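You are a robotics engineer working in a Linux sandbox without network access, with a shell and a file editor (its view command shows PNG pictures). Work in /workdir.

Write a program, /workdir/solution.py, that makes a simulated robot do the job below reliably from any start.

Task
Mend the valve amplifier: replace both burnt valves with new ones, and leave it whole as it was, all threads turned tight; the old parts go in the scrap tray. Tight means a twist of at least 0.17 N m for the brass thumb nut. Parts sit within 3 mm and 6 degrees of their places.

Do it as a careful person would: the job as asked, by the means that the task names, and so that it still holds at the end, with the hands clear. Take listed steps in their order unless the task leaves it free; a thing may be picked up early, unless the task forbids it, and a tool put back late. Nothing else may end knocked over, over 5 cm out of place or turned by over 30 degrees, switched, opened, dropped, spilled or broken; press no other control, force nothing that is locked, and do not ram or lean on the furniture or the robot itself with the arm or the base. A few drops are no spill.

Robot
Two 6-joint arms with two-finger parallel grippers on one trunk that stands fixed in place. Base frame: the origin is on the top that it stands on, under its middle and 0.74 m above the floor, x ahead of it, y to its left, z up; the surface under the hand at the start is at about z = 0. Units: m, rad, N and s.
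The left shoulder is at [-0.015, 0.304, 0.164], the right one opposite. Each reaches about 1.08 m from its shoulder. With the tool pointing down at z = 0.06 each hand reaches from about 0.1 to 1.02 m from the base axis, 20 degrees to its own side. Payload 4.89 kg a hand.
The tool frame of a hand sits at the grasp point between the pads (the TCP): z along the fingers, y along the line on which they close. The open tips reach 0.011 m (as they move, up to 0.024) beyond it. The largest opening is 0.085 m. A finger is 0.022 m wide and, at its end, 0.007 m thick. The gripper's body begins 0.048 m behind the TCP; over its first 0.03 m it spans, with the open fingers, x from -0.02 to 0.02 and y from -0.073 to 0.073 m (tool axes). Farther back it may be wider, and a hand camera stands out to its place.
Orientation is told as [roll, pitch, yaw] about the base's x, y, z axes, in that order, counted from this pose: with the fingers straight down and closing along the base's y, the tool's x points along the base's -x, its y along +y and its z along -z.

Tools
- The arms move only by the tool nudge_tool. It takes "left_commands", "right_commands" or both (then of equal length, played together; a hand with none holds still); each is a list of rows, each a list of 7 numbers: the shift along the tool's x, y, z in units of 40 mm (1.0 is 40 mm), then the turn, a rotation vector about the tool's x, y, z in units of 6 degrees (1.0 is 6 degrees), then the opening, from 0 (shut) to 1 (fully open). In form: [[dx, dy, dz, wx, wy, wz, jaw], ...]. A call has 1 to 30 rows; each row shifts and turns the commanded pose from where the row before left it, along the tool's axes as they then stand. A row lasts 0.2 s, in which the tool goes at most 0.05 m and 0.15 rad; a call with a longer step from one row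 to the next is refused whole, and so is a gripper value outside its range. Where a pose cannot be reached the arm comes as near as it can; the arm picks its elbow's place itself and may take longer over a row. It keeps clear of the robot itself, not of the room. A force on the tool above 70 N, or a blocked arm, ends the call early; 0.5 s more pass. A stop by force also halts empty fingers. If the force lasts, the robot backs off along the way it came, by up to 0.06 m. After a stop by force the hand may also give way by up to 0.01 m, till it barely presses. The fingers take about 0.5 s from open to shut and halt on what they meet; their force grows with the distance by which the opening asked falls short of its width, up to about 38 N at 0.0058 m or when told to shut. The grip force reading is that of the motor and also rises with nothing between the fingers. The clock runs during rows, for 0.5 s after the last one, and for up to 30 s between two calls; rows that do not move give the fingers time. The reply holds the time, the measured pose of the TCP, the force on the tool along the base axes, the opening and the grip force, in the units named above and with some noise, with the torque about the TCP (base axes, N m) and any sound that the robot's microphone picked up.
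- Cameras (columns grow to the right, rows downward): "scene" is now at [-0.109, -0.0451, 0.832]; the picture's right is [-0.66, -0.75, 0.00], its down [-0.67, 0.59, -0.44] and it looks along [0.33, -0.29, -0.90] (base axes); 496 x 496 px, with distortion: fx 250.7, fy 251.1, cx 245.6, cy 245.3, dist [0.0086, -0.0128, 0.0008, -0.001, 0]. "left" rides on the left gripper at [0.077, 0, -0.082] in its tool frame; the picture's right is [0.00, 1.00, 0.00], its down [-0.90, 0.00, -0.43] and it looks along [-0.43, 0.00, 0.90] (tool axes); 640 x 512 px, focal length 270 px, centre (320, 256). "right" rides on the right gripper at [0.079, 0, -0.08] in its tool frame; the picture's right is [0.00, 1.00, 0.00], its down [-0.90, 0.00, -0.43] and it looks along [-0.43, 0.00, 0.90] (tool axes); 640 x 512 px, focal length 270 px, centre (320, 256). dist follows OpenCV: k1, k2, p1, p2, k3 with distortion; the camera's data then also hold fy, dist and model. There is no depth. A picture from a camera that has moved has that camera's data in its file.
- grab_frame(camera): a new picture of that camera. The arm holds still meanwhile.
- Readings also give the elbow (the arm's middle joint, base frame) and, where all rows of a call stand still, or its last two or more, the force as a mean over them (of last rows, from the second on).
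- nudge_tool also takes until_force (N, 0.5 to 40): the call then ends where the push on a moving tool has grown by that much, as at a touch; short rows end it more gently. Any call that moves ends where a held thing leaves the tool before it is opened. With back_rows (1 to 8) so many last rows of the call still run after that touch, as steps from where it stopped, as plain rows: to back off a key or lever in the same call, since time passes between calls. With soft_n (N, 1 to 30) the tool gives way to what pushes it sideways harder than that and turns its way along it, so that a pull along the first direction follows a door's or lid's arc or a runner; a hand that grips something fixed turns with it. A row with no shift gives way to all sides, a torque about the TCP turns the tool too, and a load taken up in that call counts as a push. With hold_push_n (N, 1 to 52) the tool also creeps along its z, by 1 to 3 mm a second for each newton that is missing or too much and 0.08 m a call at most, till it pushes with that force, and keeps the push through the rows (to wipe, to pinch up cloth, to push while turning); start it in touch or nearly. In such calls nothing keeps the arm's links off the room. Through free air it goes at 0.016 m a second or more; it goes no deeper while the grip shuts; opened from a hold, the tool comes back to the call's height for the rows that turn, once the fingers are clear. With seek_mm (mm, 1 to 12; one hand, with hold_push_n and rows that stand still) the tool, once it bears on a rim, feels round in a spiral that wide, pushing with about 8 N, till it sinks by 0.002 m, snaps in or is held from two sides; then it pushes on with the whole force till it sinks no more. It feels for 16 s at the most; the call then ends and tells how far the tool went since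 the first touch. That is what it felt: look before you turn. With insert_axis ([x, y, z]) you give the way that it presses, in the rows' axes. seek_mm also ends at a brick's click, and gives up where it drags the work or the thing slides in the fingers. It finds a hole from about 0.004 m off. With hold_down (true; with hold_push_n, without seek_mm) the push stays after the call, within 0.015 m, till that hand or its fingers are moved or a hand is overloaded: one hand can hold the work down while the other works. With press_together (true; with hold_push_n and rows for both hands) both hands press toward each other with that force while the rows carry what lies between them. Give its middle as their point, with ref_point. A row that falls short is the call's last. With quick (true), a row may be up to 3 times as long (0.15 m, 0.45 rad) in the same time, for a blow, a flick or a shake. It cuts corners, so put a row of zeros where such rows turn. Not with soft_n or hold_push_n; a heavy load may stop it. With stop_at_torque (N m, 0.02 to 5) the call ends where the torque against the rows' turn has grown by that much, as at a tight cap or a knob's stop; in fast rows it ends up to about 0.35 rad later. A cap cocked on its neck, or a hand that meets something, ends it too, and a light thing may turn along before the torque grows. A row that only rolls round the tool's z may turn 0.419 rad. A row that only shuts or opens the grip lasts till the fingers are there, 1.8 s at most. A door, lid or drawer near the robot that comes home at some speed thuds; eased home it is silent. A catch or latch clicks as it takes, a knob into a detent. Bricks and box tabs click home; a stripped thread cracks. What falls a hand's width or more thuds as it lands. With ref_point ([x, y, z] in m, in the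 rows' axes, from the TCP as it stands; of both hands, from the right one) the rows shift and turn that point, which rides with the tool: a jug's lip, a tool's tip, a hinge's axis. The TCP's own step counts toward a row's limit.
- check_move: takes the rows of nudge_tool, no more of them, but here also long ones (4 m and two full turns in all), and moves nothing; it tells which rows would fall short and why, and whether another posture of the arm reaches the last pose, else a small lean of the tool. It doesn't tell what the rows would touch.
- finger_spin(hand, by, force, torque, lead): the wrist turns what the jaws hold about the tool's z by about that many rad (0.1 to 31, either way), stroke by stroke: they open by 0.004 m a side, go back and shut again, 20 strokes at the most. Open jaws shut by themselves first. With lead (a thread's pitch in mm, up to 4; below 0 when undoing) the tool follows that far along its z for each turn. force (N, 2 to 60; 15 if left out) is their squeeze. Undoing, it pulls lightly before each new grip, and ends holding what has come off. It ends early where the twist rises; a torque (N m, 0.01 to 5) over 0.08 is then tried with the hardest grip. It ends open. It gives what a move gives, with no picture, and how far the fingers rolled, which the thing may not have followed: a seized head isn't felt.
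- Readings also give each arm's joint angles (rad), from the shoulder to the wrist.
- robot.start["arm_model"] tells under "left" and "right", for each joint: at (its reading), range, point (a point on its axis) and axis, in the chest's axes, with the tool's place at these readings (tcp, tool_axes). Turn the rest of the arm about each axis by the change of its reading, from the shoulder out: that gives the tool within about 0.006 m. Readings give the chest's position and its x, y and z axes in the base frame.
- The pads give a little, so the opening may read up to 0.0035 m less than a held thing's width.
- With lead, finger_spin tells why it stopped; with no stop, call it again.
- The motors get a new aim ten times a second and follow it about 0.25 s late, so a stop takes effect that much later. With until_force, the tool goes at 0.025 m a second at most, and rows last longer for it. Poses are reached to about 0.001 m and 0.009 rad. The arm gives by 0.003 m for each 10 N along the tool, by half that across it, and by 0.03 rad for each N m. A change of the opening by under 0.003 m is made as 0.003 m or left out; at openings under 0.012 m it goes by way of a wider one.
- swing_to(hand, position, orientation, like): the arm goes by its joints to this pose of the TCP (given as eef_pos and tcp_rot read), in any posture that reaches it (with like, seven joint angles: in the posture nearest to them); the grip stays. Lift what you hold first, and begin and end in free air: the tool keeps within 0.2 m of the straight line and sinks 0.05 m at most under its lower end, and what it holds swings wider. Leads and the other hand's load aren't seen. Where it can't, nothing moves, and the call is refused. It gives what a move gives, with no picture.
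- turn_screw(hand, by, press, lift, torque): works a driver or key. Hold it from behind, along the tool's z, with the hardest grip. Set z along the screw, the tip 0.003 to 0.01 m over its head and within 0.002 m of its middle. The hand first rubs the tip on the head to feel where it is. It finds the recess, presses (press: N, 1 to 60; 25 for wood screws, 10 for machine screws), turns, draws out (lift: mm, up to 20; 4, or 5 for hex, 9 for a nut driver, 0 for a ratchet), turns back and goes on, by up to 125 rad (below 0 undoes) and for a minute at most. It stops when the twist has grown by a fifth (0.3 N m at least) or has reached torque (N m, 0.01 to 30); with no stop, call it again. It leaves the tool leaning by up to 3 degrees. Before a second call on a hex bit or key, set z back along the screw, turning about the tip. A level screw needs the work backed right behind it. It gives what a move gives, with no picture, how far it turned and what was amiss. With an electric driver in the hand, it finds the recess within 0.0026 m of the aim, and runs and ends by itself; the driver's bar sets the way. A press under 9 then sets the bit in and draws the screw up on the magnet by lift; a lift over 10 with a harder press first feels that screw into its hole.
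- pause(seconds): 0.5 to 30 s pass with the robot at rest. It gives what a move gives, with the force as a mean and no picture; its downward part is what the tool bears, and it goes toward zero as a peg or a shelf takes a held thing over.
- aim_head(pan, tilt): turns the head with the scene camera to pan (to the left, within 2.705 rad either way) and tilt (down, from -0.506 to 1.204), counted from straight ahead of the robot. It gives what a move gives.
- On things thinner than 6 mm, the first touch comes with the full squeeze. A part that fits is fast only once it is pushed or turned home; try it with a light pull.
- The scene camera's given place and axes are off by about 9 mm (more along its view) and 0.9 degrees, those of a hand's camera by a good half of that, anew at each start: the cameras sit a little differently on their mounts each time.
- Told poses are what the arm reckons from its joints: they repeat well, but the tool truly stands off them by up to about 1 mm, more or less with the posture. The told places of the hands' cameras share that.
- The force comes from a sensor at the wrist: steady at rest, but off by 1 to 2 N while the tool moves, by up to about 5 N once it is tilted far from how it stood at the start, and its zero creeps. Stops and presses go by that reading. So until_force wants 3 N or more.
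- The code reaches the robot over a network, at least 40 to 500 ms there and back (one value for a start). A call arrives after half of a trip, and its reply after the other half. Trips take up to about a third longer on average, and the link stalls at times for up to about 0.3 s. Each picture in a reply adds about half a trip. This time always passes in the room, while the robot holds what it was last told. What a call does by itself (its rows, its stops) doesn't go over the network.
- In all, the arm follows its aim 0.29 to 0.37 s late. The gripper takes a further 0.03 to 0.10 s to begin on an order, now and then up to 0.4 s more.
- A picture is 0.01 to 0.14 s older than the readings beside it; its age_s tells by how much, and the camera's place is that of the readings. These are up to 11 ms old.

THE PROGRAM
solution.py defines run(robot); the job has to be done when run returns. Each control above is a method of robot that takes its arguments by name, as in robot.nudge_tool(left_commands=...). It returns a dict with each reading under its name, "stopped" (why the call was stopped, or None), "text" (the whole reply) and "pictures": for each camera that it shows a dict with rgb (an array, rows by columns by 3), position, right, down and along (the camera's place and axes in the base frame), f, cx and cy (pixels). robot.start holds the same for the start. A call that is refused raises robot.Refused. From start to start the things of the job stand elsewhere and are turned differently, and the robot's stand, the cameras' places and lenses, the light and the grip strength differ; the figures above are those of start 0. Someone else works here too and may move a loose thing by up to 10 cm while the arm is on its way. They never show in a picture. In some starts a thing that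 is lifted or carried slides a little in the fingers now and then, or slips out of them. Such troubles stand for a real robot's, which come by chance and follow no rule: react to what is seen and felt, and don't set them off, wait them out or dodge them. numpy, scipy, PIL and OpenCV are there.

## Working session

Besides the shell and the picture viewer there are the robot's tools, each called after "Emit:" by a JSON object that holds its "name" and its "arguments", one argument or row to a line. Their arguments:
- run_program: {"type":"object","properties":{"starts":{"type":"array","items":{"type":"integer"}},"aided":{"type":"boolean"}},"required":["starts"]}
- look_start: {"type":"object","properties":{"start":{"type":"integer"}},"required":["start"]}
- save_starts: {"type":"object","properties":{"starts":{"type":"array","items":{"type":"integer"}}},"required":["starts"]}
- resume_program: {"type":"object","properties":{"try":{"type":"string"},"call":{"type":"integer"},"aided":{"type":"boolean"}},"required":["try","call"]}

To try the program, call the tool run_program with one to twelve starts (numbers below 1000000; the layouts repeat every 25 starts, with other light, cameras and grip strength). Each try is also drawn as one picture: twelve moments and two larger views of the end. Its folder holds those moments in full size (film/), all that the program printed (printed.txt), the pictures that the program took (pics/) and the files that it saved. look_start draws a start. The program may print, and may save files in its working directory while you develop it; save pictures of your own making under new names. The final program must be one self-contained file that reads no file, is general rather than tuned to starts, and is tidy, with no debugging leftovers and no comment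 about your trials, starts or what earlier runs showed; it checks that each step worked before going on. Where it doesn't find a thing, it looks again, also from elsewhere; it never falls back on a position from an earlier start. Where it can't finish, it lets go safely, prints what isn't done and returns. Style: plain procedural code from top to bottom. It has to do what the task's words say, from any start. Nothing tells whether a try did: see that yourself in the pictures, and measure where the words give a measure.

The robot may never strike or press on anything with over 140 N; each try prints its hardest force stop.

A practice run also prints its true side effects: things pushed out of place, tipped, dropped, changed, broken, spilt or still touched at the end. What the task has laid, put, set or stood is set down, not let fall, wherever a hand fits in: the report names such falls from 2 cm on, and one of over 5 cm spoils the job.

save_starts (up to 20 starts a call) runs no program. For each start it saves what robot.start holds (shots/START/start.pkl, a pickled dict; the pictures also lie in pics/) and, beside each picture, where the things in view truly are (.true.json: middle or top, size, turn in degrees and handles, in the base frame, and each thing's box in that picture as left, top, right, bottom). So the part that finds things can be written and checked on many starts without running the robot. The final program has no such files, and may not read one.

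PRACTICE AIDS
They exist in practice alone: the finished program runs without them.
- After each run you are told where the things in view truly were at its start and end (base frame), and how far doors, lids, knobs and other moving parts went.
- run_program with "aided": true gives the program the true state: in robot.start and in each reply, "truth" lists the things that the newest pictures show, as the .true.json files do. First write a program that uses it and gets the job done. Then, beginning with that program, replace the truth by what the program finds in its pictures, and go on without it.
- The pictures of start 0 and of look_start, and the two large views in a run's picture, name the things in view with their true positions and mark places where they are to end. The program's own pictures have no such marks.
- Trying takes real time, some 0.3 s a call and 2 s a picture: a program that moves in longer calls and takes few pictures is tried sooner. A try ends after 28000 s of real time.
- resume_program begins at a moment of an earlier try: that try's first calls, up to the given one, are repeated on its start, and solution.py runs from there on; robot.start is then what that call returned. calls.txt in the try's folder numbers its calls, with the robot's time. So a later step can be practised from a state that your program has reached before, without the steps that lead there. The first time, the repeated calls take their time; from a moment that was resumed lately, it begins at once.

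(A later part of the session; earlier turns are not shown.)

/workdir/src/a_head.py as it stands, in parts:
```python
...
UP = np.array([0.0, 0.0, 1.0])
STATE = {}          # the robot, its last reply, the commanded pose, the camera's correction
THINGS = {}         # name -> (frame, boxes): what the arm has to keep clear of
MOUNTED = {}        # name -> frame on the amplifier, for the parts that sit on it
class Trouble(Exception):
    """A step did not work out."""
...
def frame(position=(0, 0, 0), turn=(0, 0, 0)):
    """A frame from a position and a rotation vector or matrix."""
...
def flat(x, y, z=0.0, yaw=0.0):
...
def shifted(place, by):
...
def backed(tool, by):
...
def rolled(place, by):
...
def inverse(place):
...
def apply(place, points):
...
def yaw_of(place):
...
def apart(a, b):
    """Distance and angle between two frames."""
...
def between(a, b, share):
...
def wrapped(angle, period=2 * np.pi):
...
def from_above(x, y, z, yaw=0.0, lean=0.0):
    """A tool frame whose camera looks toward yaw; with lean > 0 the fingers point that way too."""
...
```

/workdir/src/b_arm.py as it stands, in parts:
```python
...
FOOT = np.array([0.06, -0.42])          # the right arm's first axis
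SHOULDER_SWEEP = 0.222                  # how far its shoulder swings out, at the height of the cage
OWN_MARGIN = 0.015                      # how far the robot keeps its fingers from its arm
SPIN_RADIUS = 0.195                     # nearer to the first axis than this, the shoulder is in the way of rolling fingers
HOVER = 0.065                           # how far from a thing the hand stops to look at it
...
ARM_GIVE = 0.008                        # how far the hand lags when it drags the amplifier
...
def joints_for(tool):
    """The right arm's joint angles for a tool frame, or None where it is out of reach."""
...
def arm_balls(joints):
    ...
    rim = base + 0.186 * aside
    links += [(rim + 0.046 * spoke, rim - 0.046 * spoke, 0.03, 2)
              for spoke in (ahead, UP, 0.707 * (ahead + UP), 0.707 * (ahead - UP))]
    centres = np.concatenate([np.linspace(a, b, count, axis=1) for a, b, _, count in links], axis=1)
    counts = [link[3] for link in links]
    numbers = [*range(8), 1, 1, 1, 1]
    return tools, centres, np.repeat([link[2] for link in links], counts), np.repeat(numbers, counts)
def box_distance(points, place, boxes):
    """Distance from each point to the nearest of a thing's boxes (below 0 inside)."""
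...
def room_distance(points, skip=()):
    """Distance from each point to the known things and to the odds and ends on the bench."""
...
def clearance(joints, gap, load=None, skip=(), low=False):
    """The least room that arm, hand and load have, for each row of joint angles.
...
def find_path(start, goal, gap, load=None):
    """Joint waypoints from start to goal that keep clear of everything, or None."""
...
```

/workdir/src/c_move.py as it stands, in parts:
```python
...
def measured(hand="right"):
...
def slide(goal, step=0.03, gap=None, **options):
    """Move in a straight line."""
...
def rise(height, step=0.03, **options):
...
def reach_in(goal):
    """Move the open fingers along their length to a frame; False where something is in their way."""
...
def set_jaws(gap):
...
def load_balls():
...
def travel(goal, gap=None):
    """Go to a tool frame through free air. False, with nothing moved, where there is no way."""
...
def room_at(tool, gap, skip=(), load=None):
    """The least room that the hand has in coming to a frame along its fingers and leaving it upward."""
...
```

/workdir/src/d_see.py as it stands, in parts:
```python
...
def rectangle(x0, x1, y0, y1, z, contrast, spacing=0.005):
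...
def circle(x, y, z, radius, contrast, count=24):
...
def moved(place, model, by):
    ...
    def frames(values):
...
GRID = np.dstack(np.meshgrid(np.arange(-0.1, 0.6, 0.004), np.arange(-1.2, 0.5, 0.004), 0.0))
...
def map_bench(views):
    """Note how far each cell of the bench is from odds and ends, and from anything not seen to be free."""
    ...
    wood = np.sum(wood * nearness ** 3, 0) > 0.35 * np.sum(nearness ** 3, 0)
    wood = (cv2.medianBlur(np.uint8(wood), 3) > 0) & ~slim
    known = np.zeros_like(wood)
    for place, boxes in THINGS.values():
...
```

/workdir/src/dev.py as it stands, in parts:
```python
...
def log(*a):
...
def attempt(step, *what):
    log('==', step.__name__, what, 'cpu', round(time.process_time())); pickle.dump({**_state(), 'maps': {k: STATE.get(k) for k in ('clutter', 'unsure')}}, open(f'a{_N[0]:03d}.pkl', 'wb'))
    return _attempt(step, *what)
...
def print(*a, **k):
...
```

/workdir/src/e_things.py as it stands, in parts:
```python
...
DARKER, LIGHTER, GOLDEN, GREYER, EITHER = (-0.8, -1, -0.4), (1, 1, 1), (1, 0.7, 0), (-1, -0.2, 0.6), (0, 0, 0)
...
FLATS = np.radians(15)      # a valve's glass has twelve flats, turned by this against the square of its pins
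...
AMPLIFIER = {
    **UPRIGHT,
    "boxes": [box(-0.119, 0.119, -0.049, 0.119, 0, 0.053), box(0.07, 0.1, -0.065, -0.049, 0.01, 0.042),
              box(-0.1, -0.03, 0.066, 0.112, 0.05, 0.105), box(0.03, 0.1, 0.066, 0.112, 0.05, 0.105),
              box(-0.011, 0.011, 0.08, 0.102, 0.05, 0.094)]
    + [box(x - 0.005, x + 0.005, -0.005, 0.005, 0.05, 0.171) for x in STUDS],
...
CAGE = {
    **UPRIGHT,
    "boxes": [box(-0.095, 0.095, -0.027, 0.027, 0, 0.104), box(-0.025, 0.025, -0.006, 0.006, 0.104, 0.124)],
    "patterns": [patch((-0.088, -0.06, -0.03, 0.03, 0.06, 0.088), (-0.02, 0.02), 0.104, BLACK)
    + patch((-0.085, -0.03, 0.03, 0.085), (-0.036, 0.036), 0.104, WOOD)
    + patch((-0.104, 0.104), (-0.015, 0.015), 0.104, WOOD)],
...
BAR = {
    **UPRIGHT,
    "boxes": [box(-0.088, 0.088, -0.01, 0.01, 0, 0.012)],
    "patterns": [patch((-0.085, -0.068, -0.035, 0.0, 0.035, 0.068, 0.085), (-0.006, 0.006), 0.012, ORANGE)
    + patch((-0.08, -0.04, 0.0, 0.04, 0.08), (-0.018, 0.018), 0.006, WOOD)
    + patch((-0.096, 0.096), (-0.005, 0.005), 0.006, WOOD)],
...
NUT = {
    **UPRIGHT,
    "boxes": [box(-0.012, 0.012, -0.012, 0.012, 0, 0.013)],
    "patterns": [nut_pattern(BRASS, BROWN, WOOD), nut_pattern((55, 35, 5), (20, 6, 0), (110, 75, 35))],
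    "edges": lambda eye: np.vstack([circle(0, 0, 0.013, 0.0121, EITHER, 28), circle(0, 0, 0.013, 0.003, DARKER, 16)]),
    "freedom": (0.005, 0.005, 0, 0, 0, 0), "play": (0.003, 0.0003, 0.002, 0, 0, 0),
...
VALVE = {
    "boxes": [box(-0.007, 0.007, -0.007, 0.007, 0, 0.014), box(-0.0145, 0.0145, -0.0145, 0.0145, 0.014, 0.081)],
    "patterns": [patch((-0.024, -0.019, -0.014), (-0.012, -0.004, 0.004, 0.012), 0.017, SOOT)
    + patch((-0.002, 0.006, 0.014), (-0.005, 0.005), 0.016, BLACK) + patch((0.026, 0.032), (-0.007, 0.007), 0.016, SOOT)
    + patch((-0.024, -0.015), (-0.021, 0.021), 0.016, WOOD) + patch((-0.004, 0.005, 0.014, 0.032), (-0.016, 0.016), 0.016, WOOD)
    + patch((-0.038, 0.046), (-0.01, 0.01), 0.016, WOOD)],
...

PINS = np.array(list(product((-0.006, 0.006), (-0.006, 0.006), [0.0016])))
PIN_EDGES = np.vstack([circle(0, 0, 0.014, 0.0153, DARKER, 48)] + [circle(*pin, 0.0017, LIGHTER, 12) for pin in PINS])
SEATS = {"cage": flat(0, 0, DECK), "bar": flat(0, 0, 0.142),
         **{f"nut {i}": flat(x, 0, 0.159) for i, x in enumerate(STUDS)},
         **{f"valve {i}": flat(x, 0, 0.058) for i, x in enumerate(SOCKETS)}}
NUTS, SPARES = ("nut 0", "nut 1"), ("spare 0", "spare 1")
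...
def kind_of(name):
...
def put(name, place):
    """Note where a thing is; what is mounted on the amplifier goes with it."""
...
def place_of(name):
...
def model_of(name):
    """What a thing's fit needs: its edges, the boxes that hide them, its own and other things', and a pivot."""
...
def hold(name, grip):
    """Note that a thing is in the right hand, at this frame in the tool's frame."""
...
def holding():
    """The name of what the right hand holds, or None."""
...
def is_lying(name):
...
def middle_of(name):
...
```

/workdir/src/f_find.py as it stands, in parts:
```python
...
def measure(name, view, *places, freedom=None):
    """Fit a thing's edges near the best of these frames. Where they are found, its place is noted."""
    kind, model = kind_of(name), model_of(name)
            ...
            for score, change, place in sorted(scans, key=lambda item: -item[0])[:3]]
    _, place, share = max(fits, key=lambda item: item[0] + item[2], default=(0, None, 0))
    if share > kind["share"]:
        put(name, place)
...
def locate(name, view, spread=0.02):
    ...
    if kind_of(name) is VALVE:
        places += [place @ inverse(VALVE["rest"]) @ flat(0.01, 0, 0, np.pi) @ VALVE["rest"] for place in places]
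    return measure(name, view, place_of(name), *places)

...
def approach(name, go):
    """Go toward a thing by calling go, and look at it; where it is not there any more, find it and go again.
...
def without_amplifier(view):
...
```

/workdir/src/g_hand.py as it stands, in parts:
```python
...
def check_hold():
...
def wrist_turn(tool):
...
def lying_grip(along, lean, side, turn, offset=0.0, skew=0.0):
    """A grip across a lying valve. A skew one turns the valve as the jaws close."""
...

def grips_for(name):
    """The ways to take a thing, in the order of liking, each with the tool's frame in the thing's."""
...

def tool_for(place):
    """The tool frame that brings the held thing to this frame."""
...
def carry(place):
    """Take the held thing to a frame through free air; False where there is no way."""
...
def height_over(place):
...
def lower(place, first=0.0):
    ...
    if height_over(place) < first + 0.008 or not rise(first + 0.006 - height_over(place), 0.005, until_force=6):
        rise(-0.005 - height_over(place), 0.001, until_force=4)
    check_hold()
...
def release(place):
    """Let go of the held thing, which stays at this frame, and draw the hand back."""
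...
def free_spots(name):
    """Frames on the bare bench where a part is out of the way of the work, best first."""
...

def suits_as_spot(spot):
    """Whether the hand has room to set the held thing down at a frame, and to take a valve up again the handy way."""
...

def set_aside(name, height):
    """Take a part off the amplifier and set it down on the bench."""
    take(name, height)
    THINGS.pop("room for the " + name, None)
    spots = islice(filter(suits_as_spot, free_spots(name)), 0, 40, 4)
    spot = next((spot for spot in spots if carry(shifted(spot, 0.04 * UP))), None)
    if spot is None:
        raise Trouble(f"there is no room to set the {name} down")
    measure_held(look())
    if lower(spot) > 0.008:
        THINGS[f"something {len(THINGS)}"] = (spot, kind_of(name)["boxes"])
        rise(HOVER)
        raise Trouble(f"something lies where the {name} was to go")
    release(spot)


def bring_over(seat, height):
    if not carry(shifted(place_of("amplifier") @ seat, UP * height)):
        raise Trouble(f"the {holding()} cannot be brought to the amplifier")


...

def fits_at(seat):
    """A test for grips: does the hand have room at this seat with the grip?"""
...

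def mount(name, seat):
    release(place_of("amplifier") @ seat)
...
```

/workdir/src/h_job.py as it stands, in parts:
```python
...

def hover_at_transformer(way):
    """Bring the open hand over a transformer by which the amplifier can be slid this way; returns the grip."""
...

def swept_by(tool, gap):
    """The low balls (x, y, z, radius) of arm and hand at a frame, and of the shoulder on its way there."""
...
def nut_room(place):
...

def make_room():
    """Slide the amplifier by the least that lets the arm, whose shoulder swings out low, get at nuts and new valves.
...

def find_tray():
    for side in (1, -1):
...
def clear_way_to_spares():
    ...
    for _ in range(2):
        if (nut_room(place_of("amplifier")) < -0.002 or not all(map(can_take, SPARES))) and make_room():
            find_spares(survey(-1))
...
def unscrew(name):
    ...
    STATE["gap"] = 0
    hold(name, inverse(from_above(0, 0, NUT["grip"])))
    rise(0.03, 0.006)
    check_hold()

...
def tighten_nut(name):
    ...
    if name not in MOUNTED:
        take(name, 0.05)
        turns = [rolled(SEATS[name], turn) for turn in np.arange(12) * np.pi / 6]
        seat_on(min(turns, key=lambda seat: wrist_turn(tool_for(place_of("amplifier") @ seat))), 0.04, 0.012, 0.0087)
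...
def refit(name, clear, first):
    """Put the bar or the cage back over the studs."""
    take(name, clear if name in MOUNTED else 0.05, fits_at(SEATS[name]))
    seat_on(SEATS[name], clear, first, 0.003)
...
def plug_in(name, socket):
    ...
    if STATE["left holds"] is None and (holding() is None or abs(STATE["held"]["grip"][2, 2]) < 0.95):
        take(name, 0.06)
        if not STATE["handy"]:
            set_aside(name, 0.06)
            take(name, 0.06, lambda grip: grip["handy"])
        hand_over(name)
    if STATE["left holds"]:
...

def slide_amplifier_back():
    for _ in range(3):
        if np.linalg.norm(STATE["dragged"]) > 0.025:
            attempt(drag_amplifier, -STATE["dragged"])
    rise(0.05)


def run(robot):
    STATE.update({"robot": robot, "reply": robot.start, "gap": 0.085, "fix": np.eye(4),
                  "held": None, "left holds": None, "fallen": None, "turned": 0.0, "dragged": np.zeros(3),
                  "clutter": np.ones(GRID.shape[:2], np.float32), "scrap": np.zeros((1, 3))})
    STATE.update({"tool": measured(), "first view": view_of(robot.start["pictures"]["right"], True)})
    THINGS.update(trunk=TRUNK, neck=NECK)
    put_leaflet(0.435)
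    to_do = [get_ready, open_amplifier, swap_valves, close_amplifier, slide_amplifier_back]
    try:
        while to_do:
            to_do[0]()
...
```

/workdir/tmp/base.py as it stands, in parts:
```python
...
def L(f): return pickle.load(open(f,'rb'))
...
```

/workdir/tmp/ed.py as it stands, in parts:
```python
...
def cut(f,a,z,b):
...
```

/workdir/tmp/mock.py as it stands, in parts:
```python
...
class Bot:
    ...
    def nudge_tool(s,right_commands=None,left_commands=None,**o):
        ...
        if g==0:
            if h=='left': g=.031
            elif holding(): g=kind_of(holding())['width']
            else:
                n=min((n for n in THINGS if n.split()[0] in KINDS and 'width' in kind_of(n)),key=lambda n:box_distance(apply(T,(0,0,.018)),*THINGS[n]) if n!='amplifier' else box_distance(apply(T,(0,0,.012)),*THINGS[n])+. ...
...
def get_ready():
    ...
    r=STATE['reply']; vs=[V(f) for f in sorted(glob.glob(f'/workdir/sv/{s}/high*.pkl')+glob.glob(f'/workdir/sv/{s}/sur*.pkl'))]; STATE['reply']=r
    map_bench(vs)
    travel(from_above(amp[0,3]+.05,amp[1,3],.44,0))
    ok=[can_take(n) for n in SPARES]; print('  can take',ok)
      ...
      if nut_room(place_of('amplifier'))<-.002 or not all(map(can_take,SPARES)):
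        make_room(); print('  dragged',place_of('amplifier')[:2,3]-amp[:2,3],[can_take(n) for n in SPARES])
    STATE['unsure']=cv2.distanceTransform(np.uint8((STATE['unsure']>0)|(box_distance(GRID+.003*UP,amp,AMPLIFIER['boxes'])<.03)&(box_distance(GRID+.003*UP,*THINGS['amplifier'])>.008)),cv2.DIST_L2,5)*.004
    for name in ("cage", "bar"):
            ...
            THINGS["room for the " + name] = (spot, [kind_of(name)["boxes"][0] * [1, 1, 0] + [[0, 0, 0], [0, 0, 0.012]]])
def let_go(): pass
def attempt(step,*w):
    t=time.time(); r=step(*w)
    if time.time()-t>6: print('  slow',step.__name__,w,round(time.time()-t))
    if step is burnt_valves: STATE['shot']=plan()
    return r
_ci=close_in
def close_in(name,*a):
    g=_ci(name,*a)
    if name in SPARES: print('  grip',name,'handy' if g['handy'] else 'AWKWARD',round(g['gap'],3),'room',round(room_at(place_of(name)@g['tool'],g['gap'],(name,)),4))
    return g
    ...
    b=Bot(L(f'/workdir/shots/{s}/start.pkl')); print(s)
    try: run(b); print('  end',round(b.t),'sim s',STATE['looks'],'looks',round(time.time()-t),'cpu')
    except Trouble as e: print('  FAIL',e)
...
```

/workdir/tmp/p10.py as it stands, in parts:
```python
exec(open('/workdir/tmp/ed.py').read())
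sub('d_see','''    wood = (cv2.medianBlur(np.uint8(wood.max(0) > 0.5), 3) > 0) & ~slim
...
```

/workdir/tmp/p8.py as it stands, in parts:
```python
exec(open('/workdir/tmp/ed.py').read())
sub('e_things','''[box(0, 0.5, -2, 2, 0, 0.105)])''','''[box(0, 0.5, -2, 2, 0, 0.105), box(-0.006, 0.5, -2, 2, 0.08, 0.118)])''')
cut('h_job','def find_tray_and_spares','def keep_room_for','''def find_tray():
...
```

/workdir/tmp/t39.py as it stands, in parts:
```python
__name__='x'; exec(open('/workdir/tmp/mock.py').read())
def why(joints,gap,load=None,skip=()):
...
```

```bash
cd /workdir && for f in runs/0{18,24,27}_start*/log.txt; do grep -E '^[0-9]+ plug_in/(take/set_jaws|hand_over/slide_left|set_aside/release/set_jaws|take_back/set_jaws)' $f | awk '{w=$2; sub("plug_in/","",w); g=""; for(i=1;i<=NF;i++) if($i ~ /^gap=/) g=substr($i,5); if(w=="take/set_jaws") printf " | take %s",g; else if(w ~ /set_aside/) printf " relaid"; else if (w ~ /take_back/) printf " top %s",g}END{print ""}'; done; grep -h -A1 'hand_over/look PICT' runs/027*/log.txt | grep fit | cut -c1-140; grep -h 'measure_pins' runs/027*/log.txt | cut -c1-150
```

```text
 | take 0.0276 top 0.0284 | take 0.0276 relaid | take 0.0276 top 0.0284
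 | take 0.0272 top 0.0284 | take 0.0272 top 0.0284
 | take 0.027 top 0.0285 | take 0.0277 top 0.0289
 | take 0.0272 top 0.0284
 | take 0.0271 top 0.0284 | take 0.0271 relaid | take 0.0277 top 0.0284
 | take 0.0267 top 0.0285 | take 0.0267 top 0.0285
 | take 0.0274 top 0.0285 | take 0.0274 top 0.0285
 | take 0.0276 top 0.0272 | take 0.0276
 | take 0.0271 top 0.0271 | take 0.0277 relaid | take 0.0271 top 0.0277
 | take 0.0267 top 0.0273 | take 0.0273 top 0.0273
 | take 0.0274 top 0.0274 | take 0.0274 top 0.0277
 | take 0.0275 relaid | take 0.0272 top 0.0272 | take 0.0282 top 0.0272
 | take 0.0275 top 0.0272 | take 0.0272 relaid | take 0.0268 top 0.0275

 | take 0.0272 top 0.0272 | take 0.0272 top 0.0272
 | take 0.0272 top 0.0272
 | take 0.032 relaid | take 0.0272 top 0.0272 | take 0.0312 relaid | take 0.0276 top 0.0272
 | take 0.0308 relaid
 | take 0.0313 relaid | take 0.0269 top 0.0272 | take 0.0272 top 0.0272
     fit plug_in/hand_over/measure_held share 0.71 n 77 moved mm [ 0.7  0.5 -1.9] deg [ 0.7  1.8 -0. ] at [ 0.3522 -0.0274  0.3601] 119.5
     fit plug_in/hand_over/measure_held share 0.73 n 79 moved mm [ 2.   0.  -1.5] deg [-0.2  1.6  0. ] at [ 0.3504 -0.0276  0.3587] 119.9
     fit plug_in/hand_over/measure_held share 0.71 n 58 moved mm [-1.  -0.1  1.7] deg [-0.6  0.1 -0. ] at [ 0.3515 -0.0301  0.3594] 122.2
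     fit plug_in/hand_over/measure_held share 0.63 n 73 moved mm [ 0.9 -0.3 -3.2] deg [-0.5 -4.1  0. ] at [ 0.3549 -0.0277  0.3605] 129.3
     fit plug_in/hand_over/measure_held share 0.54 n 81 moved mm [ 2.3 -0.   0.7] deg [-0.2 -2.5 -0. ] at [ 0.35   -0.0289  0.3585] 126.7
     fit plug_in/hand_over/measure_held share 0.65 n 86 moved mm [2.4 0.8 0.9] deg [ 0.3 -3.7 -0.1] at [ 0.3513 -0.0289  0.358 ] 128.5
     fit plug_in/hand_over/measure_held share 0.76 n 74 moved mm [ 0.9 -0.2 -0.2] deg [ 0.2 -3.2 -0.1] at [ 0.3519 -0.028   0.3588] 126.6
     fit plug_in/hand_over/measure_held share 0.64 n 77 moved mm [-0.1  0.4 -2.7] deg [ 0.4  1.2 -0. ] at [ 0.3554 -0.0277  0.3597] 121.0
     fit plug_in/hand_over/measure_held share 0.59 n 86 moved mm [-0.   0.6 -0.4] deg [ 0.6  1.8 -0. ] at [ 0.3517 -0.03    0.3608] 119.0
     fit plug_in/hand_over/measure_held share 0.68 n 76 moved mm [-0.3 -0.2 -0.8] deg [ 0.1  1.1 -0. ] at [ 0.3555 -0.0296  0.3599] 121.1
     fit plug_in/hand_over/measure_held share 0.64 n 80 moved mm [ 0.2 -0.1 -1.8] deg [ 0.1  1.4 -0. ] at [ 0.3561 -0.0286  0.3604] 120.2
     fit plug_in/take_back/see_pins/measure_pins share 0.77 n 96 moved mm [-0.1 -0.5  1.3] deg [-0.4  0.9  1.6] at [ 0.3391 -0.0356  0.3772] -85.2
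     fit plug_in/take_back/see_pins/measure_pins share 0.67 n 96 moved mm [0.1 0.  1.3] deg [-0.2 -0.   1. ] at [ 0.3405 -0.0371  0.3767] -96.5
     fit plug_in/take_back/see_pins/measure_pins share 0.88 n 96 moved mm [ 0.2  0.  -1. ] deg [ 0.8 -0.9  0.1] at [ 0.3393 -0.038   0.3791] -84.1
     fit plug_in/take_back/see_pins/measure_pins share 0.85 n 96 moved mm [0.3 0.3 0.4] deg [ 2.2 -3.5 -0.9] at [ 0.3391 -0.0387  0.3782] -71.9
     fit plug_in/take_back/see_pins/measure_pins share 0.85 n 96 moved mm [0.6 0.2 0.8] deg [ 1.5 -2.2 -0. ] at [ 0.3401 -0.0381  0.3785] -72.4
     fit plug_in/take_back/see_pins/measure_pins share 0.83 n 96 moved mm [ 0.6 -0.4  1. ] deg [ 0.7 -4.6  2.4] at [ 0.3398 -0.0381  0.3775] -90.8
     fit plug_in/take_back/see_pins/measure_pins share 0.86 n 96 moved mm [0.7 0.2 1.1] deg [ 2.1 -2.9 -1.6] at [ 0.3396 -0.0374  0.3769] -55.3
     fit plug_in/take_back/see_pins/measure_pins share 0.85 n 96 moved mm [-0.3 -0.1  1.8] deg [0.2 0.3 1.4] at [ 0.3398 -0.0369  0.3763] -69.3
     fit plug_in/take_back/see_pins/measure_pins share 0.88 n 96 moved mm [-0.5 -0.5  2.2] deg [-0.2  1.3  0.7] at [ 0.3399 -0.0365  0.3758] -83.9
     fit plug_in/take_back/see_pins/measure_pins share 0.84 n 96 moved mm [ 0.4 -0.1  1.2] deg [-0.1  0.4  1.4] at [ 0.3392 -0.0364  0.3766] -65.3
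     fit plug_in/take_back/see_pins/measure_pins share 0.85 n 96 moved mm [ 0.4 -0.2  1.4] deg [-0.   0.3 -1.5] at [ 0.3394 -0.0369  0.3766] -70.6
```

```bash
cd /workdir && cp -r src src_027 && cat > tmp/p11.py <<'E'
exec(open('/workdir/tmp/ed.py').read())
# shoulder ball
sub('b_arm','''    links += [(rim + 0.046 * spoke, rim - 0.046 * spoke, 0.03, 2)
              for spoke in (ahead, UP, 0.707 * (ahead + UP), 0.707 * (ahead - UP))]
''','''    links += [(rim + 0.046 * spoke, rim - 0.046 * spoke, 0.03, 2)
              for spoke in (ahead, UP, 0.707 * (ahead + UP), 0.707 * (ahead - UP))]
    links += [(base + 0.138 * aside, base + 0.138 * aside, 0.086, 1)]
''')
sub('b_arm','numbers = [*range(8), 1, 1, 1, 1]','numbers = [*range(8), 1, 1, 1, 1, 1]')
sub('b_arm','SHOULDER_SWEEP = 0.222 ','SHOULDER_SWEEP = 0.224 ')
sub('b_arm','OWN_MARGIN = 0.015 ','OWN_MARGIN = 0.01  ')
# map
sub('d_see','''    wood = (cv2.medianBlur(np.uint8(wood), 3) > 0) & ~slim
''','''    wood = (cv2.medianBlur(np.uint8(wood), 3) > 0) & ~slim | STATE["vacated"]
''')
sub('h_job','''"turned": 0.0, "dragged": np.zeros(3),
                  "clutter": np.ones(GRID.shape[:2], np.float32), "scrap": np.zeros((1, 3))})''','''"turned": 0.0, "way home": np.eye(4),
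                  "clutter": np.ones(GRID.shape[:2], np.float32), "vacated": False, "blocked": [], "scrap": np.zeros((1, 3))})''')
# flip
sub('e_things','''PINS = np.array''','''END_FOR_END = inverse(VALVE["rest"]) @ flat(0.01, 0, 0, np.pi) @ VALVE["rest"]

PINS = np.array''')
sub('f_find','''        places += [place @ inverse(VALVE["rest"]) @ flat(0.01, 0, 0, np.pi) @ VALVE["rest"] for place in places]
''','''        places += [place @ END_FOR_END for place in places]
''')
sub('f_find','''    """Fit a thing's edges near the best of these frames. Where they are found, its place is noted."""''',
'''    """Fit a thing's edges near the best of these frames, favouring the first. Where they are found, its place is noted."""''')
sub('f_find','''    _, place, share = max(fits, key=lambda item: item[0] + item[2], default=(0, None, 0))
''','''    _, place, share = max(fits, key=lambda item: item[0] + item[2] + 0.12 * (apart(item[1], places[0])[1] < 1))
''')
# grips
cut('g_hand','def grips_for','def tool_for','''def standing_grip(name, turn, lean=0.0, along=0.0):
    """A grip from above. It is a handy one if it is upright and in the middle, and has room at the thing's seat."""
    kind = kind_of(name)
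    tool = backed(from_above(along, 0, kind["grip"] - 0.0235 + 0.009 * abs(lean), turn, lean), 0.0235)
    handy = not lean and not along
    if handy and kind in (BAR, CAGE):
        handy = room_at(place_of("amplifier") @ SEATS[name] @ tool, 0.045, [name, *MOUNTED]) > -0.001
    return {"tool": tool, "held": inverse(tool), "gap": kind["width"] + 0.016, "handy": handy}


def grips_for(name):
    """The ways to take a thing, in the order of liking, each with the tool's frame in the thing's."""
    if is_lying(name):
        handy = [lying_grip(along, lean, side, turn, offset) for offset, side, along, lean, turn in
                 product((0, 0.0035, -0.0035), (0, 0.22, -0.22), (0.058, 0.052, 0.064), (0.15, 0, 0.35, 0.55), (0, np.pi))]
        return handy + [lying_grip(along, lean, side, turn, 0, skew) for skew, side, along, lean, turn in
                        product((0, 0.4, -0.4, 0.7, -0.7), (0, 0.22, -0.22), (0.042, 0.058, 0.022),
                                (0, -0.3, 0.3, -0.55, 0.55, -0.8, 0.8), (0, np.pi))]
    turns = {"nut": np.arange(6) * np.pi / 6, "valve": (-FLATS, FLATS)}.get(name.split()[0], [0])
    turns = sorted([turn + half for turn in turns for half in (0, np.pi)],
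                   key=lambda turn: wrist_turn(place_of(name) @ standing_grip(name, turn)["tool"]))
    leans = (0,) if name in MOUNTED else (0, 0.3, -0.3, 0.55, -0.55, 0.75, -0.75)
    places = (0, 0.03, -0.03, 0.06, -0.06) if name == "bar" and name not in MOUNTED else (0,)
    grips = [standing_grip(name, turn, lean, along) for lean, along, turn in product(leans, places, turns)]
    return sorted(grips, key=lambda grip: not grip["handy"])


def was_blocked(tool):
    """Whether something has twice been in the way of the fingers at about this frame."""
    return sum(apart(tool, other)[0] < 0.018 and abs(tool[:3, 1] @ other[:3, 1]) > 0.95 for other in STATE["blocked"]) > 1


def usable_grips(name):
    """The grips that leave the hand room, then those that are tight."""
    tight = []
    for grip in grips_for(name):
        tool = place_of(name) @ grip["tool"]
        room = -1 if was_blocked(tool) else room_at(tool, grip["gap"], (name,))
        if room > (0.003 if is_lying(name) else 0.001):
            yield grip
        elif room > -0.002:
            tight.append((room, grip))
    yield from (grip for _, grip in sorted(tight, key=lambda item: -item[0]))


def some_of(options):
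    """The first few options, then ever fewer of the later ones."""
    return (option for i, option in enumerate(islice(options, 130)) if i < 4 or i & (i - 1) == 0 or i % 24 == 12)


def hover_at(name):
    """Bring the open hand near a thing; returns the grip that it is set for."""
    for grip in some_of(usable_grips(name)):
        if travel(backed(place_of(name) @ grip["tool"], HOVER), grip["gap"]):
            return grip
    raise Trouble(f"the hand cannot get at the {name}")


def close_in(name):
    """Put the open fingers round a thing, after a last look at where it is now. Returns the grip."""
    for _ in range(5):
        grip, view = approach("amplifier" if name in MOUNTED else name, lambda: hover_at(name))
        if "holder" in THINGS and box_distance(middle_of(name), *THINGS["holder"]) < 0.1:
            locate("holder", view)
        goal = place_of(name) @ grip["tool"]
        if room_at(goal, grip["gap"], (name,)) > -0.002:
            if reach_in(goal):
                short = apply(inverse(measured()), goal[:3, 3])[2]
                return {**grip, "held": shifted(grip["held"], (0, 0, short))}
            slide(backed(goal, HOVER))
            STATE["blocked"].append(goal)
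    STATE["blocked"] = STATE["blocked"][-1:]
    raise Trouble(f"the fingers did not get round the {name}")


def take(name, height):
    """Grip a thing and lift it by this height, unless the hand has it already."""
    if holding() == name:
        return
    grip = close_in(name)
    width = set_jaws(0)
    if abs(width - kind_of(name)["width"] - 0.001) > 0.0055:
        set_jaws(grip["gap"])
        slide(backed(STATE["tool"], HOVER))
        raise Trouble(f"the jaws did not close on the {name}")
    if is_lying(name) and grip["handy"] and width > VALVE["width"] + 0.0012:
        grip = {"held": grip["held"] @ END_FOR_END, "handy": False}      # too wide for the glass: this is the base
    hold(name, grip["held"])
    STATE["handy"], STATE["blocked"] = grip["handy"], []
    rise(0.02, 0.003)
    check_hold()
    rise(height - 0.02, 0.012)
    check_hold()


''')
sub('g_hand','rise(-0.005 - height_over(place), 0.001, until_force=4)','rise(-0.012 - height_over(place), 0.001, until_force=4)')
cut('g_hand','def suits_as_spot','def bring_over','''def set_aside(name, height):
    """Take a part and set it down on the bench, where the hand can take it up again in a handy way."""
    take(name, height)
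    THINGS.pop("room for the " + name, None)
    again = [lying_grip(0.058, 0.15, 0, turn) if kind_of(name) is VALVE else standing_grip(name, turn) for turn in (0, np.pi)]
    again = [grip["tool"] for grip in again if grip["handy"]] or [inverse(STATE["held"]["grip"])]
    spots = (spot for spot in free_spots(name) if room_at(tool_for(spot), 0.045, load=load_balls()) > 0.005
             and any(room_at(spot @ tool, 0.045) > 0.005 for tool in again))
    spot = next((spot for spot in some_of(spots) if carry(shifted(spot, 0.04 * UP))), None)
    if spot is None:
        raise Trouble(f"there is no room to set the {name} down")
    measure_held(look())
    if not -0.01 < lower(spot) < 0.008:
        THINGS[f"something {len(THINGS)}"] = (spot, kind_of(name)["boxes"])
        rise(HOVER)
        raise Trouble(f"the bench is not bare where the {name} was to go")
    release(spot)


''')
cut('g_hand','def fits_at','def mount','')
# dragging
cut('h_job','def hover_at_transformer','def swept_by','''def room_in_dragging(place, grip):
    """The room that the arm has in holding the amplifier when that stands at this frame."""
    before = place_of("amplifier")
    put("amplifier", place)
    room = room_at(place @ grip, 0.08, ("amplifier",))
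    put("amplifier", before)
    return room


def transformer_grips(goal):
    """The grips by which the amplifier can be slid to a frame; first those that pull it and need least torque."""
    place = place_of("amplifier")
    step = inverse(place) @ goal
    along, across, _ = apply(step, (0, 0.035, 0)) - (0, 0.035, 0)
    sides = sorted((0.065, -0.065), key=lambda x: abs(0.012 * yaw_of(step) - x * across + 0.054 * along) - 0.7 * x * along)
    shares = (0, 0.5, 1 + 0.004 / max(apart(place, goal)[0], 0.02))
    for x, lean, turn in product(sides, (0, 0.2, -0.2, 0.4, -0.4, -0.6), (-np.pi / 2, np.pi / 2)):
        grip = from_above(x, 0.089, 0.098, turn, lean)
        if all(room_in_dragging(between(place, goal, share), grip) > 0.002 for share in shares):
            yield grip


def hover_at_transformer(goal):
    """Bring the open hand over a transformer; returns the grip, or None where it cannot get there."""
    return next((grip for grip in transformer_grips(goal) if travel(backed(place_of("amplifier") @ grip, HOVER), 0.08)), None)


def pull_amplifier(goal):
    """Take the amplifier by a transformer and slide it toward a frame; False where the hand cannot get at it."""
    grip, _ = approach("amplifier", lambda: hover_at_transformer(goal))
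    if grip is None:
        return False
    before = place_of("amplifier")
    if reach_in(before @ grip) and set_jaws(0) > 0.06:
        slide(between(before, goal, 1 + ARM_GIVE / max(apart(before @ grip, goal @ grip)[0], 0.008)) @ grip, 0.004)
        after = measured() @ inverse(grip)
        put("amplifier", flat(*after[:2, 3], 0, yaw_of(after)))
    set_jaws(0.085)
    slide(backed(STATE["tool"], HOVER), 0.012)
    if not locate("amplifier", look()):
        find("amplifier")
    STATE["way home"] = inverse(place_of("amplifier")) @ before @ STATE["way home"]
    STATE["vacated"] |= box_distance(GRID + 0.003 * UP, before, AMPLIFIER["boxes"]) < 0.012
    map_bench(STATE["bench views"])
    return True


def drag_amplifier(goals):
    """Slide the amplifier to the first of these frames that the hand can take it to. Returns whether it was moved."""
    goal = next((goal for goal in some_of(goals) if next(transformer_grips(goal), None) is not None), None)
    pulls = 0
    while goal is not None and pulls < 3 and np.any(np.greater(apart(place_of("amplifier"), goal), (0.005, 0.05))):
        if not pull_amplifier(goal):
            break
        pulls += 1
    return pulls > 0


def amplifier_places(around, xs, ys, turns):
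    """The frames, so far from a given one, to which the amplifier can slide over free bench, and the room around them."""
    place = place_of("amplifier")
    rim = rectangle(-0.12, 0.12, -0.055, 0.12, 0.02, LIGHTER, 0.012)[:, :3]
    goals = np.array([flat(x, y) @ rolled(around, turn) for x, y, turn in product(xs, ys, turns)])
    own, start = ("amplifier", *MOUNTED), apply(place, rim)
    ends = rim @ goals[:, :3, :3].transpose(0, 2, 1) + goals[:, None, :3, 3]
    room = np.minimum(room_distance(ends, own), room_distance((start + ends) / 2, own))
    free = np.all(room >= np.minimum(room_distance(start, own), 0.006) - 0.001, axis=1)
    return goals[free], np.minimum(room[free].min(1), 0.014)


def effort(place, goals):
    """How far it is from a frame to each of these, turning included."""
    return np.array([np.dot(apart(place, goal), (1, 0.15)) for goal in goals])


''')
cut('h_job','def make_room','def find_tray','''def make_room(names):
    """Slide the amplifier by the least that lets the arm, whose shoulder swings out low, get at its nuts and these things.

    Returns whether it was moved.
    """
    place, boxes = place_of("amplifier"), model_of("amplifier")["boxes"]
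    for name in ("amplifier", *MOUNTED):
        del THINGS[name]
    needs = [[swept_by(place_of(name) @ grip["tool"], grip["gap"]) for grip in islice(some_of(usable_grips(name)), 0, 12, 2)]
             if name in THINGS else [swept_by(from_above(0.26, min(place[1, 3] - 0.27, -0.55), 0.25), 0.085)] for name in names]
    put("amplifier", place)
    goals, leeway = amplifier_places(place, np.arange(-0.04, 0.1, 0.005), np.arange(-0.08, 0.14, 0.005), (-0.24, -0.12, 0, 0.12, 0.24))
    room = np.minimum(np.array([nut_room(goal) for goal in goals]) + 0.005, 0.015)
    for ways in filter(None, needs):
        ways = [balls[box_distance(balls[:, :3], place, boxes) - balls[:, 3] < 0.12] for balls in ways]
        spans = [box_distance((balls[:, :3] - goals[:, None, :3, 3]) @ goals[:, :3, :3], np.eye(4), boxes) - balls[:, 3] for balls in ways]
        room = np.minimum(room, np.max([span.min(1, initial=1) for span in spans], axis=0))
    return drag_amplifier(goals[np.argsort(0.15 * effort(place, goals) - 0.4 * leeway - room)])


def can_take(name):
    if name not in THINGS:
        return False
    start, place = joints_for(STATE["tool"]), place_of(name)
    return any(room_at(place @ grip["tool"], grip["gap"], (name,)) > 0.001
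               and find_path(start, joints_for(backed(place @ grip["tool"], HOVER)), grip["gap"])
               for grip in islice(some_of(usable_grips(name)), 0, 8, 3))


def fetch(name, height):
    """Take a part from the bench in a handy way. Where it lies awkwardly, make room or lay it elsewhere first."""
    if holding() != name and name not in MOUNTED and not can_take(name):
        make_room([name])
    for _ in range(3):
        take(name, height)
        if STATE["handy"]:
            return
        set_aside(name, height)
    raise Trouble(f"the {name} cannot be taken in a handy way")


''')
sub('h_job','and make_room():','and make_room(SPARES):')
sub('h_job','''        take(name, 0.05)
        turns''','''        fetch(name, 0.05)
        turns''')
sub('h_job','''    hold(name, inverse(from_above(0, 0, NUT["grip"])))
''','''    hold(name, inverse(from_above(0, 0, NUT["grip"])))
    STATE["handy"] = True
''')
sub('h_job','take(name, clear if name in MOUNTED else 0.05, fits_at(SEATS[name]))','fetch(name, clear if name in MOUNTED else 0.05)')
sub('h_job','''        take(name, 0.06)
        if not STATE["handy"]:
            set_aside(name, 0.06)
            take(name, 0.06, lambda grip: grip["handy"])
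''','''        fetch(name, 0.06)
''')
cut('h_job','def slide_amplifier_back','def run','''def slide_amplifier_back():
    steps = np.arange(-0.035, 0.036, 0.005)
    for _ in range(2):
        home = place_of("amplifier") @ STATE["way home"]
        if np.any(np.greater(apart(place_of("amplifier"), home), (0.035, 0.35))):
            goals, leeway = amplifier_places(home, steps, steps, (-0.1, 0, 0.1))
            attempt(drag_amplifier, goals[np.argsort(effort(home, goals) - leeway)][::4])
    if np.any(np.greater(apart(np.eye(4), STATE["way home"]), (0.045, 0.5))):
        raise Trouble("the amplifier does not go back to its place")


def draw_hand_back():
    rise(0.05)
    any(map(travel, sorted([from_above(0.3, y, 0.4) for y in (-0.3, -0.2, -0.1)], key=lambda tool: -room_at(tool, 0.085))))


''')
sub('h_job','close_amplifier, slide_amplifier_back]','close_amplifier, slide_amplifier_back, draw_hand_back]')
sub('dev',"log('==', step.__name__, what,","log('==', step.__name__, str(what)[:40].replace('\\n', ' '),")
E
python3 tmp/p11.py; python3 - <<'E'
s=open('/workdir/tmp/mock.py').read()
s=s.replace("    map_bench(vs)\n","    STATE['bench views']=vs=[without_amplifier(v) for v in vs]; map_bench(vs)\n")
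s=s.replace("make_room(); print('  dragged',place_of('amplifier')[:2,3]-amp[:2,3],","make_room(SPARES); print('  dragged',place_of('amplifier')[:2,3]-amp[:2,3],round(np.degrees(wrapped(yaw_of(place_of('amplifier'))-yaw_of(amp)))),")
i=s.index("    STATE['unsure']=cv2.dist"); j=s.index("\n",i); s=s[:i]+s[j+1:]
s=s.replace("def let_go(): pass","def let_go(): pass\nARM_GIVE=0\n_mr=make_room\ndef make_room(n):\n    a=place_of('amplifier'); r=_mr(n)\n    if len(n)==1: print('  LATE drag',n,r,apart(a,place_of('amplifier')))\n    return r")
s=s.replace("print('  end',","print('  end home',np.round(apart(STATE['home'],place_of('amplifier')),3),")
s=s.replace("    if name in SPARES: print(","    if name in SPARES and not g['handy'] or not g['handy'] and name not in MOUNTED: print(")
s=s.replace("if h=='left': g=.031\n","if h=='left': g=.031\n            elif False: pass\n")
open('/workdir/tmp/mock.py','w').write(s)
E
(OMP_NUM_THREADS=1 timeout 570 python3 tmp/mock.py 11 0 7 8 9 3 > tmp/m1.txt 2>&1 &) ; OMP_NUM_THREADS=1 timeout 560 python3 tmp/mock.py 13 20 15 16 19 21 24 > tmp/m2.txt 2>&1; sleep 15; cat tmp/m1.txt tmp/m2.txt
```

```text
11
  can take [False, False]
  dragged [0.03 0.02] -14 [True, False]
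  dragged [0.035 0.03 ] -21 [True, True]
Traceback (most recent call last):
  File "/workdir/tmp/mock.py", line 86, in <module>
    try: run(b); print('  end home',np.round(apart(STATE['home'],place_of('amplifier')),3),round(b.t),'sim s',STATE['looks'],'looks',round(time.time()-t),'cpu')
         ~~~^^^
  File "<string>", line 500, in run
  File "<string>", line 458, in swap_valves
  File "/workdir/tmp/mock.py", line 65, in attempt
    t=time.time(); r=step(*w)
                     ~~~~^^^^
  File "<string>", line 271, in scrap
  File "<string>", line 107, in take
  File "/workdir/tmp/mock.py", line 71, in close_in
    g=_ci(name,*a)
  File "<string>", line 89, in close_in
  File "<string>", line 113, in approach
  File "<string>", line 89, in <lambda>
  File "<string>", line 80, in hover_at
  File "<string>", line 75, in <genexpr>
  File "<string>", line 63, in usable_grips
  File "<string>", line 47, in grips_for
  File "<string>", line 48, in <lambda>
  File "<string>", line 33, in standing_grip
ValueError: The truth value of an array with more than one element is ambiguous. Use a.any() or a.all()
13
  can take [False, False]
  dragged [0.03 0.12] 0 [True, True]
Traceback (most recent call last):
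  File "/workdir/tmp/mock.py", line 86, in <module>
    try: run(b); print('  end home',np.round(apart(STATE['home'],place_of('amplifier')),3),round(b.t),'sim s',STATE['looks'],'looks',round(time.time()-t),'cpu')
         ~~~^^^
  File "<string>", line 500, in run
  File "<string>", line 458, in swap_valves
  File "/workdir/tmp/mock.py", line 65, in attempt
    t=time.time(); r=step(*w)
                     ~~~~^^^^
  File "<string>", line 271, in scrap
  File "<string>", line 107, in take
  File "/workdir/tmp/mock.py", line 71, in close_in
    g=_ci(name,*a)
  File "<string>", line 89, in close_in
  File "<string>", line 113, in approach
  File "<string>", line 89, in <lambda>
  File "<string>", line 80, in hover_at
  File "<string>", line 75, in <genexpr>
  File "<string>", line 63, in usable_grips
  File "<string>", line 47, in grips_for
  File "<string>", line 48, in <lambda>
  File "<string>", line 33, in standing_grip
ValueError: The truth value of an array with more than one element is ambiguous. Use a.any() or a.all()
```

```bash
cd /workdir && python3 - <<'E'
exec(open('/workdir/tmp/ed.py').read())
sub('g_hand','if handy and kind in (BAR, CAGE):','if handy and name in ("bar", "cage"):')
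E
(OMP_NUM_THREADS=1 timeout 570 python3 tmp/mock.py 11 0 7 8 9 3 > tmp/m1.txt 2>&1 &) ; OMP_NUM_THREADS=1 timeout 560 python3 tmp/mock.py 13 20 15 16 19 21 24 > tmp/m2.txt 2>&1; sleep 15; cat tmp/m1.txt tmp/m2.txt | grep -v mended
```

```text
11
  can take [False, False]
  dragged [0.03 0.02] -14 [True, False]
  dragged [0.035 0.03 ] -21 [True, True]
  end home [0. 0.] 461 sim s 42 looks 60 cpu
0
  can take [False, False]
  dragged [0.045 0.07 ] 0 [True, True]
  grip spare 0 AWKWARD 0.04 room 0.0054
  end home [0. 0.] 475 sim s 42 looks 37 cpu
7
  can take [True, True]
  grip spare 1 AWKWARD 0.071 room 0.0035
Stopped: there is no room to set the spare 1 down. Not done: swap valves, close amplifier, slide amplifier back, draw hand back
  end home [0. 0.] 215 sim s 20 looks 26 cpu
8
  can take [False, True]
  dragged [0.055 0.01 ] 7 [True, True]
  end home [0. 0.] 451 sim s 40 looks 36 cpu
9
  can take [True, True]
  dragged [0.01  0.045] 0 [True, True]
  grip spare 0 AWKWARD 0.043 room 0.0059
  end home [0. 0.] 468 sim s 42 looks 43 cpu
3
  can take [True, False]
  dragged [0.07 0.01] 0 [True, True]
  end home [0. 0.] 433 sim s 40 looks 22 cpu
13
  can take [False, False]
  dragged [0.03 0.12] 0 [True, True]
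  grip spare 0 AWKWARD 0.043 room 0.0031
Stopped: there is no room to set the spare 0 down. Not done: swap valves, close amplifier, slide amplifier back, draw hand back
  end home [0.124 0.   ] 182 sim s 17 looks 52 cpu
20
  can take [False, False]
  dragged [0.035 0.015] 0 [True, True]
  grip spare 1 AWKWARD 0.043 room 0.0125
  slow plug_in ('spare 1', 'valve 2') 8
  end home [0. 0.] 474 sim s 42 looks 48 cpu
15
  can take [False, True]
  dragged [0.025 0.025] 0 [True, True]
  end home [0. 0.] 431 sim s 40 looks 37 cpu
16
  can take [True, True]
  dragged [ 0.01 -0.01] 0 [True, True]
  grip spare 1 AWKWARD 0.043 room 0.0044
  slow plug_in ('spare 1', 'valve 2') 9
  end home [0.014 0.   ] 469 sim s 40 looks 43 cpu
19
  can take [False, False]
  dragged [0.025 0.035] 0 [True, True]
  end home [0. 0.] 444 sim s 40 looks 48 cpu
21
  can take [True, False]
  dragged [0.035 0.045] -7 [True, True]
  end home [0. 0.] 440 sim s 40 looks 47 cpu
24
  can take [False, False]
  dragged [0.06 0.02] 0 [True, True]
  grip spare 1 AWKWARD 0.043 room 0.0123
  end home [0. 0.] 466 sim s 42 looks 43 cpu
```

```bash
cd /workdir && cat > tmp/t38.py <<'E'
__name__='x'; exec(open('/workdir/tmp/mock.py').read())
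_sa=set_aside
def set_aside(name,h):
    if name in SPARES:
        g=STATE['held']['grip']; print('grip tool in rest frame',(VALVE['rest']@inverse(g))[:3].round(2).tolist())
        sp=free_spots(name); A=[lying_grip(0.058,0.15,0,t)["tool"] for t in (0,np.pi)]
        R=np.array([[room_at(tool_for(s),0.045,load=load_balls()),max(room_at(s@a,.045) for a in A)] for s in sp[::3]])
        print(len(R),(R>.005).sum(0),(R.min(1)>.005).sum(),(R>.002).sum(0),(R.min(1)>.002).sum(),R.max(0))
        ok=np.flatnonzero(R.min(1)>.005); im=plan(); y=int((STATE['home'][1,3]+1.2)/.004)
        for i in range(len(R)):
            p=apply(sp[3*i],(0,0,.04)); px=(int((y+110-(p[1]+1.2)/.004)*1.7),int((160-(p[0]+.1)/.004)*1.7))
            cv2.circle(im,px,1,(0,160,0) if R[i].min()>.005 else (0,0,255) if R[i,0]>.005 else (255,128,0) if R[i,1]>.005 else (150,150,150),-1)
        cv2.imwrite(f'tmp/sp_{STATE["s"]}.png',cv2.resize(im,None,fx=1.5,fy=1.5))
        for i in ok[:3]:
            q=joints_for(tool_for(shifted(sp[3*i],.04*UP))); print(sp[3*i][:2,3],q,clearance(q,.03,load_balls()),find_path(joints_for(STATE['tool']),q,.03,load_balls()) is not None)
        print('now',joints_for(STATE['tool']),clearance(joints_for(STATE['tool']),.03,load_balls()))
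    return _sa(name,h)
for s in map(int,sys.argv[1:]):
    STATE.clear(); THINGS.clear(); MOUNTED.clear(); STATE.update(s=s,looks=0); print(s); run(Bot(L(f'/workdir/shots/{s}/start.pkl')))
E
(OMP_NUM_THREADS=1 python3 tmp/t38.py 13 > tmp/m1.txt 2>&1 &); OMP_NUM_THREADS=1 python3 tmp/t38.py 7; sleep 35; cat tmp/m1.txt; python3 -c "
exec(open('tmp/base.py').read())
sheet([cv2.imread(f'tmp/sp_{s}.png') for s in (7,13)],2)"
```

```text
7
  can take [True, True]
  grip spare 1 AWKWARD 0.071 room 0.0035
grip tool in rest frame [[0.85, -0.0, 0.52, -0.03], [-0.0, -1.0, 0.0, -0.0], [0.52, -0.0, -0.85, 0.03]]
789 [27 32] 0 [38 53] 0 [0.0238 0.0181]
now [-0.0505 -0.4632  2.582   1.6541  1.9453 -1.0346] [0.0168]
Stopped: there is no room to set the spare 1 down. Not done: swap valves, close amplifier, slide amplifier back, draw hand back
13
  can take [False, False]
  dragged [0.03 0.12] 0 [True, True]
  grip spare 0 AWKWARD 0.043 room 0.0031
grip tool in rest frame [[-0.96, 0.0, 0.3, -0.03], [0.0, 1.0, 0.0, 0.0], [-0.3, 0.0, -0.96, 0.03]]
904 [77 31] 0 [100  47] 1 [0.0301 0.0185]
now [-1.2297 -0.1085  2.345   1.9836  1.2977 -1.687 ] [0.0243]
Stopped: there is no room to set the spare 0 down. Not done: swap valves, close amplifier, slide amplifier back, draw hand back
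```

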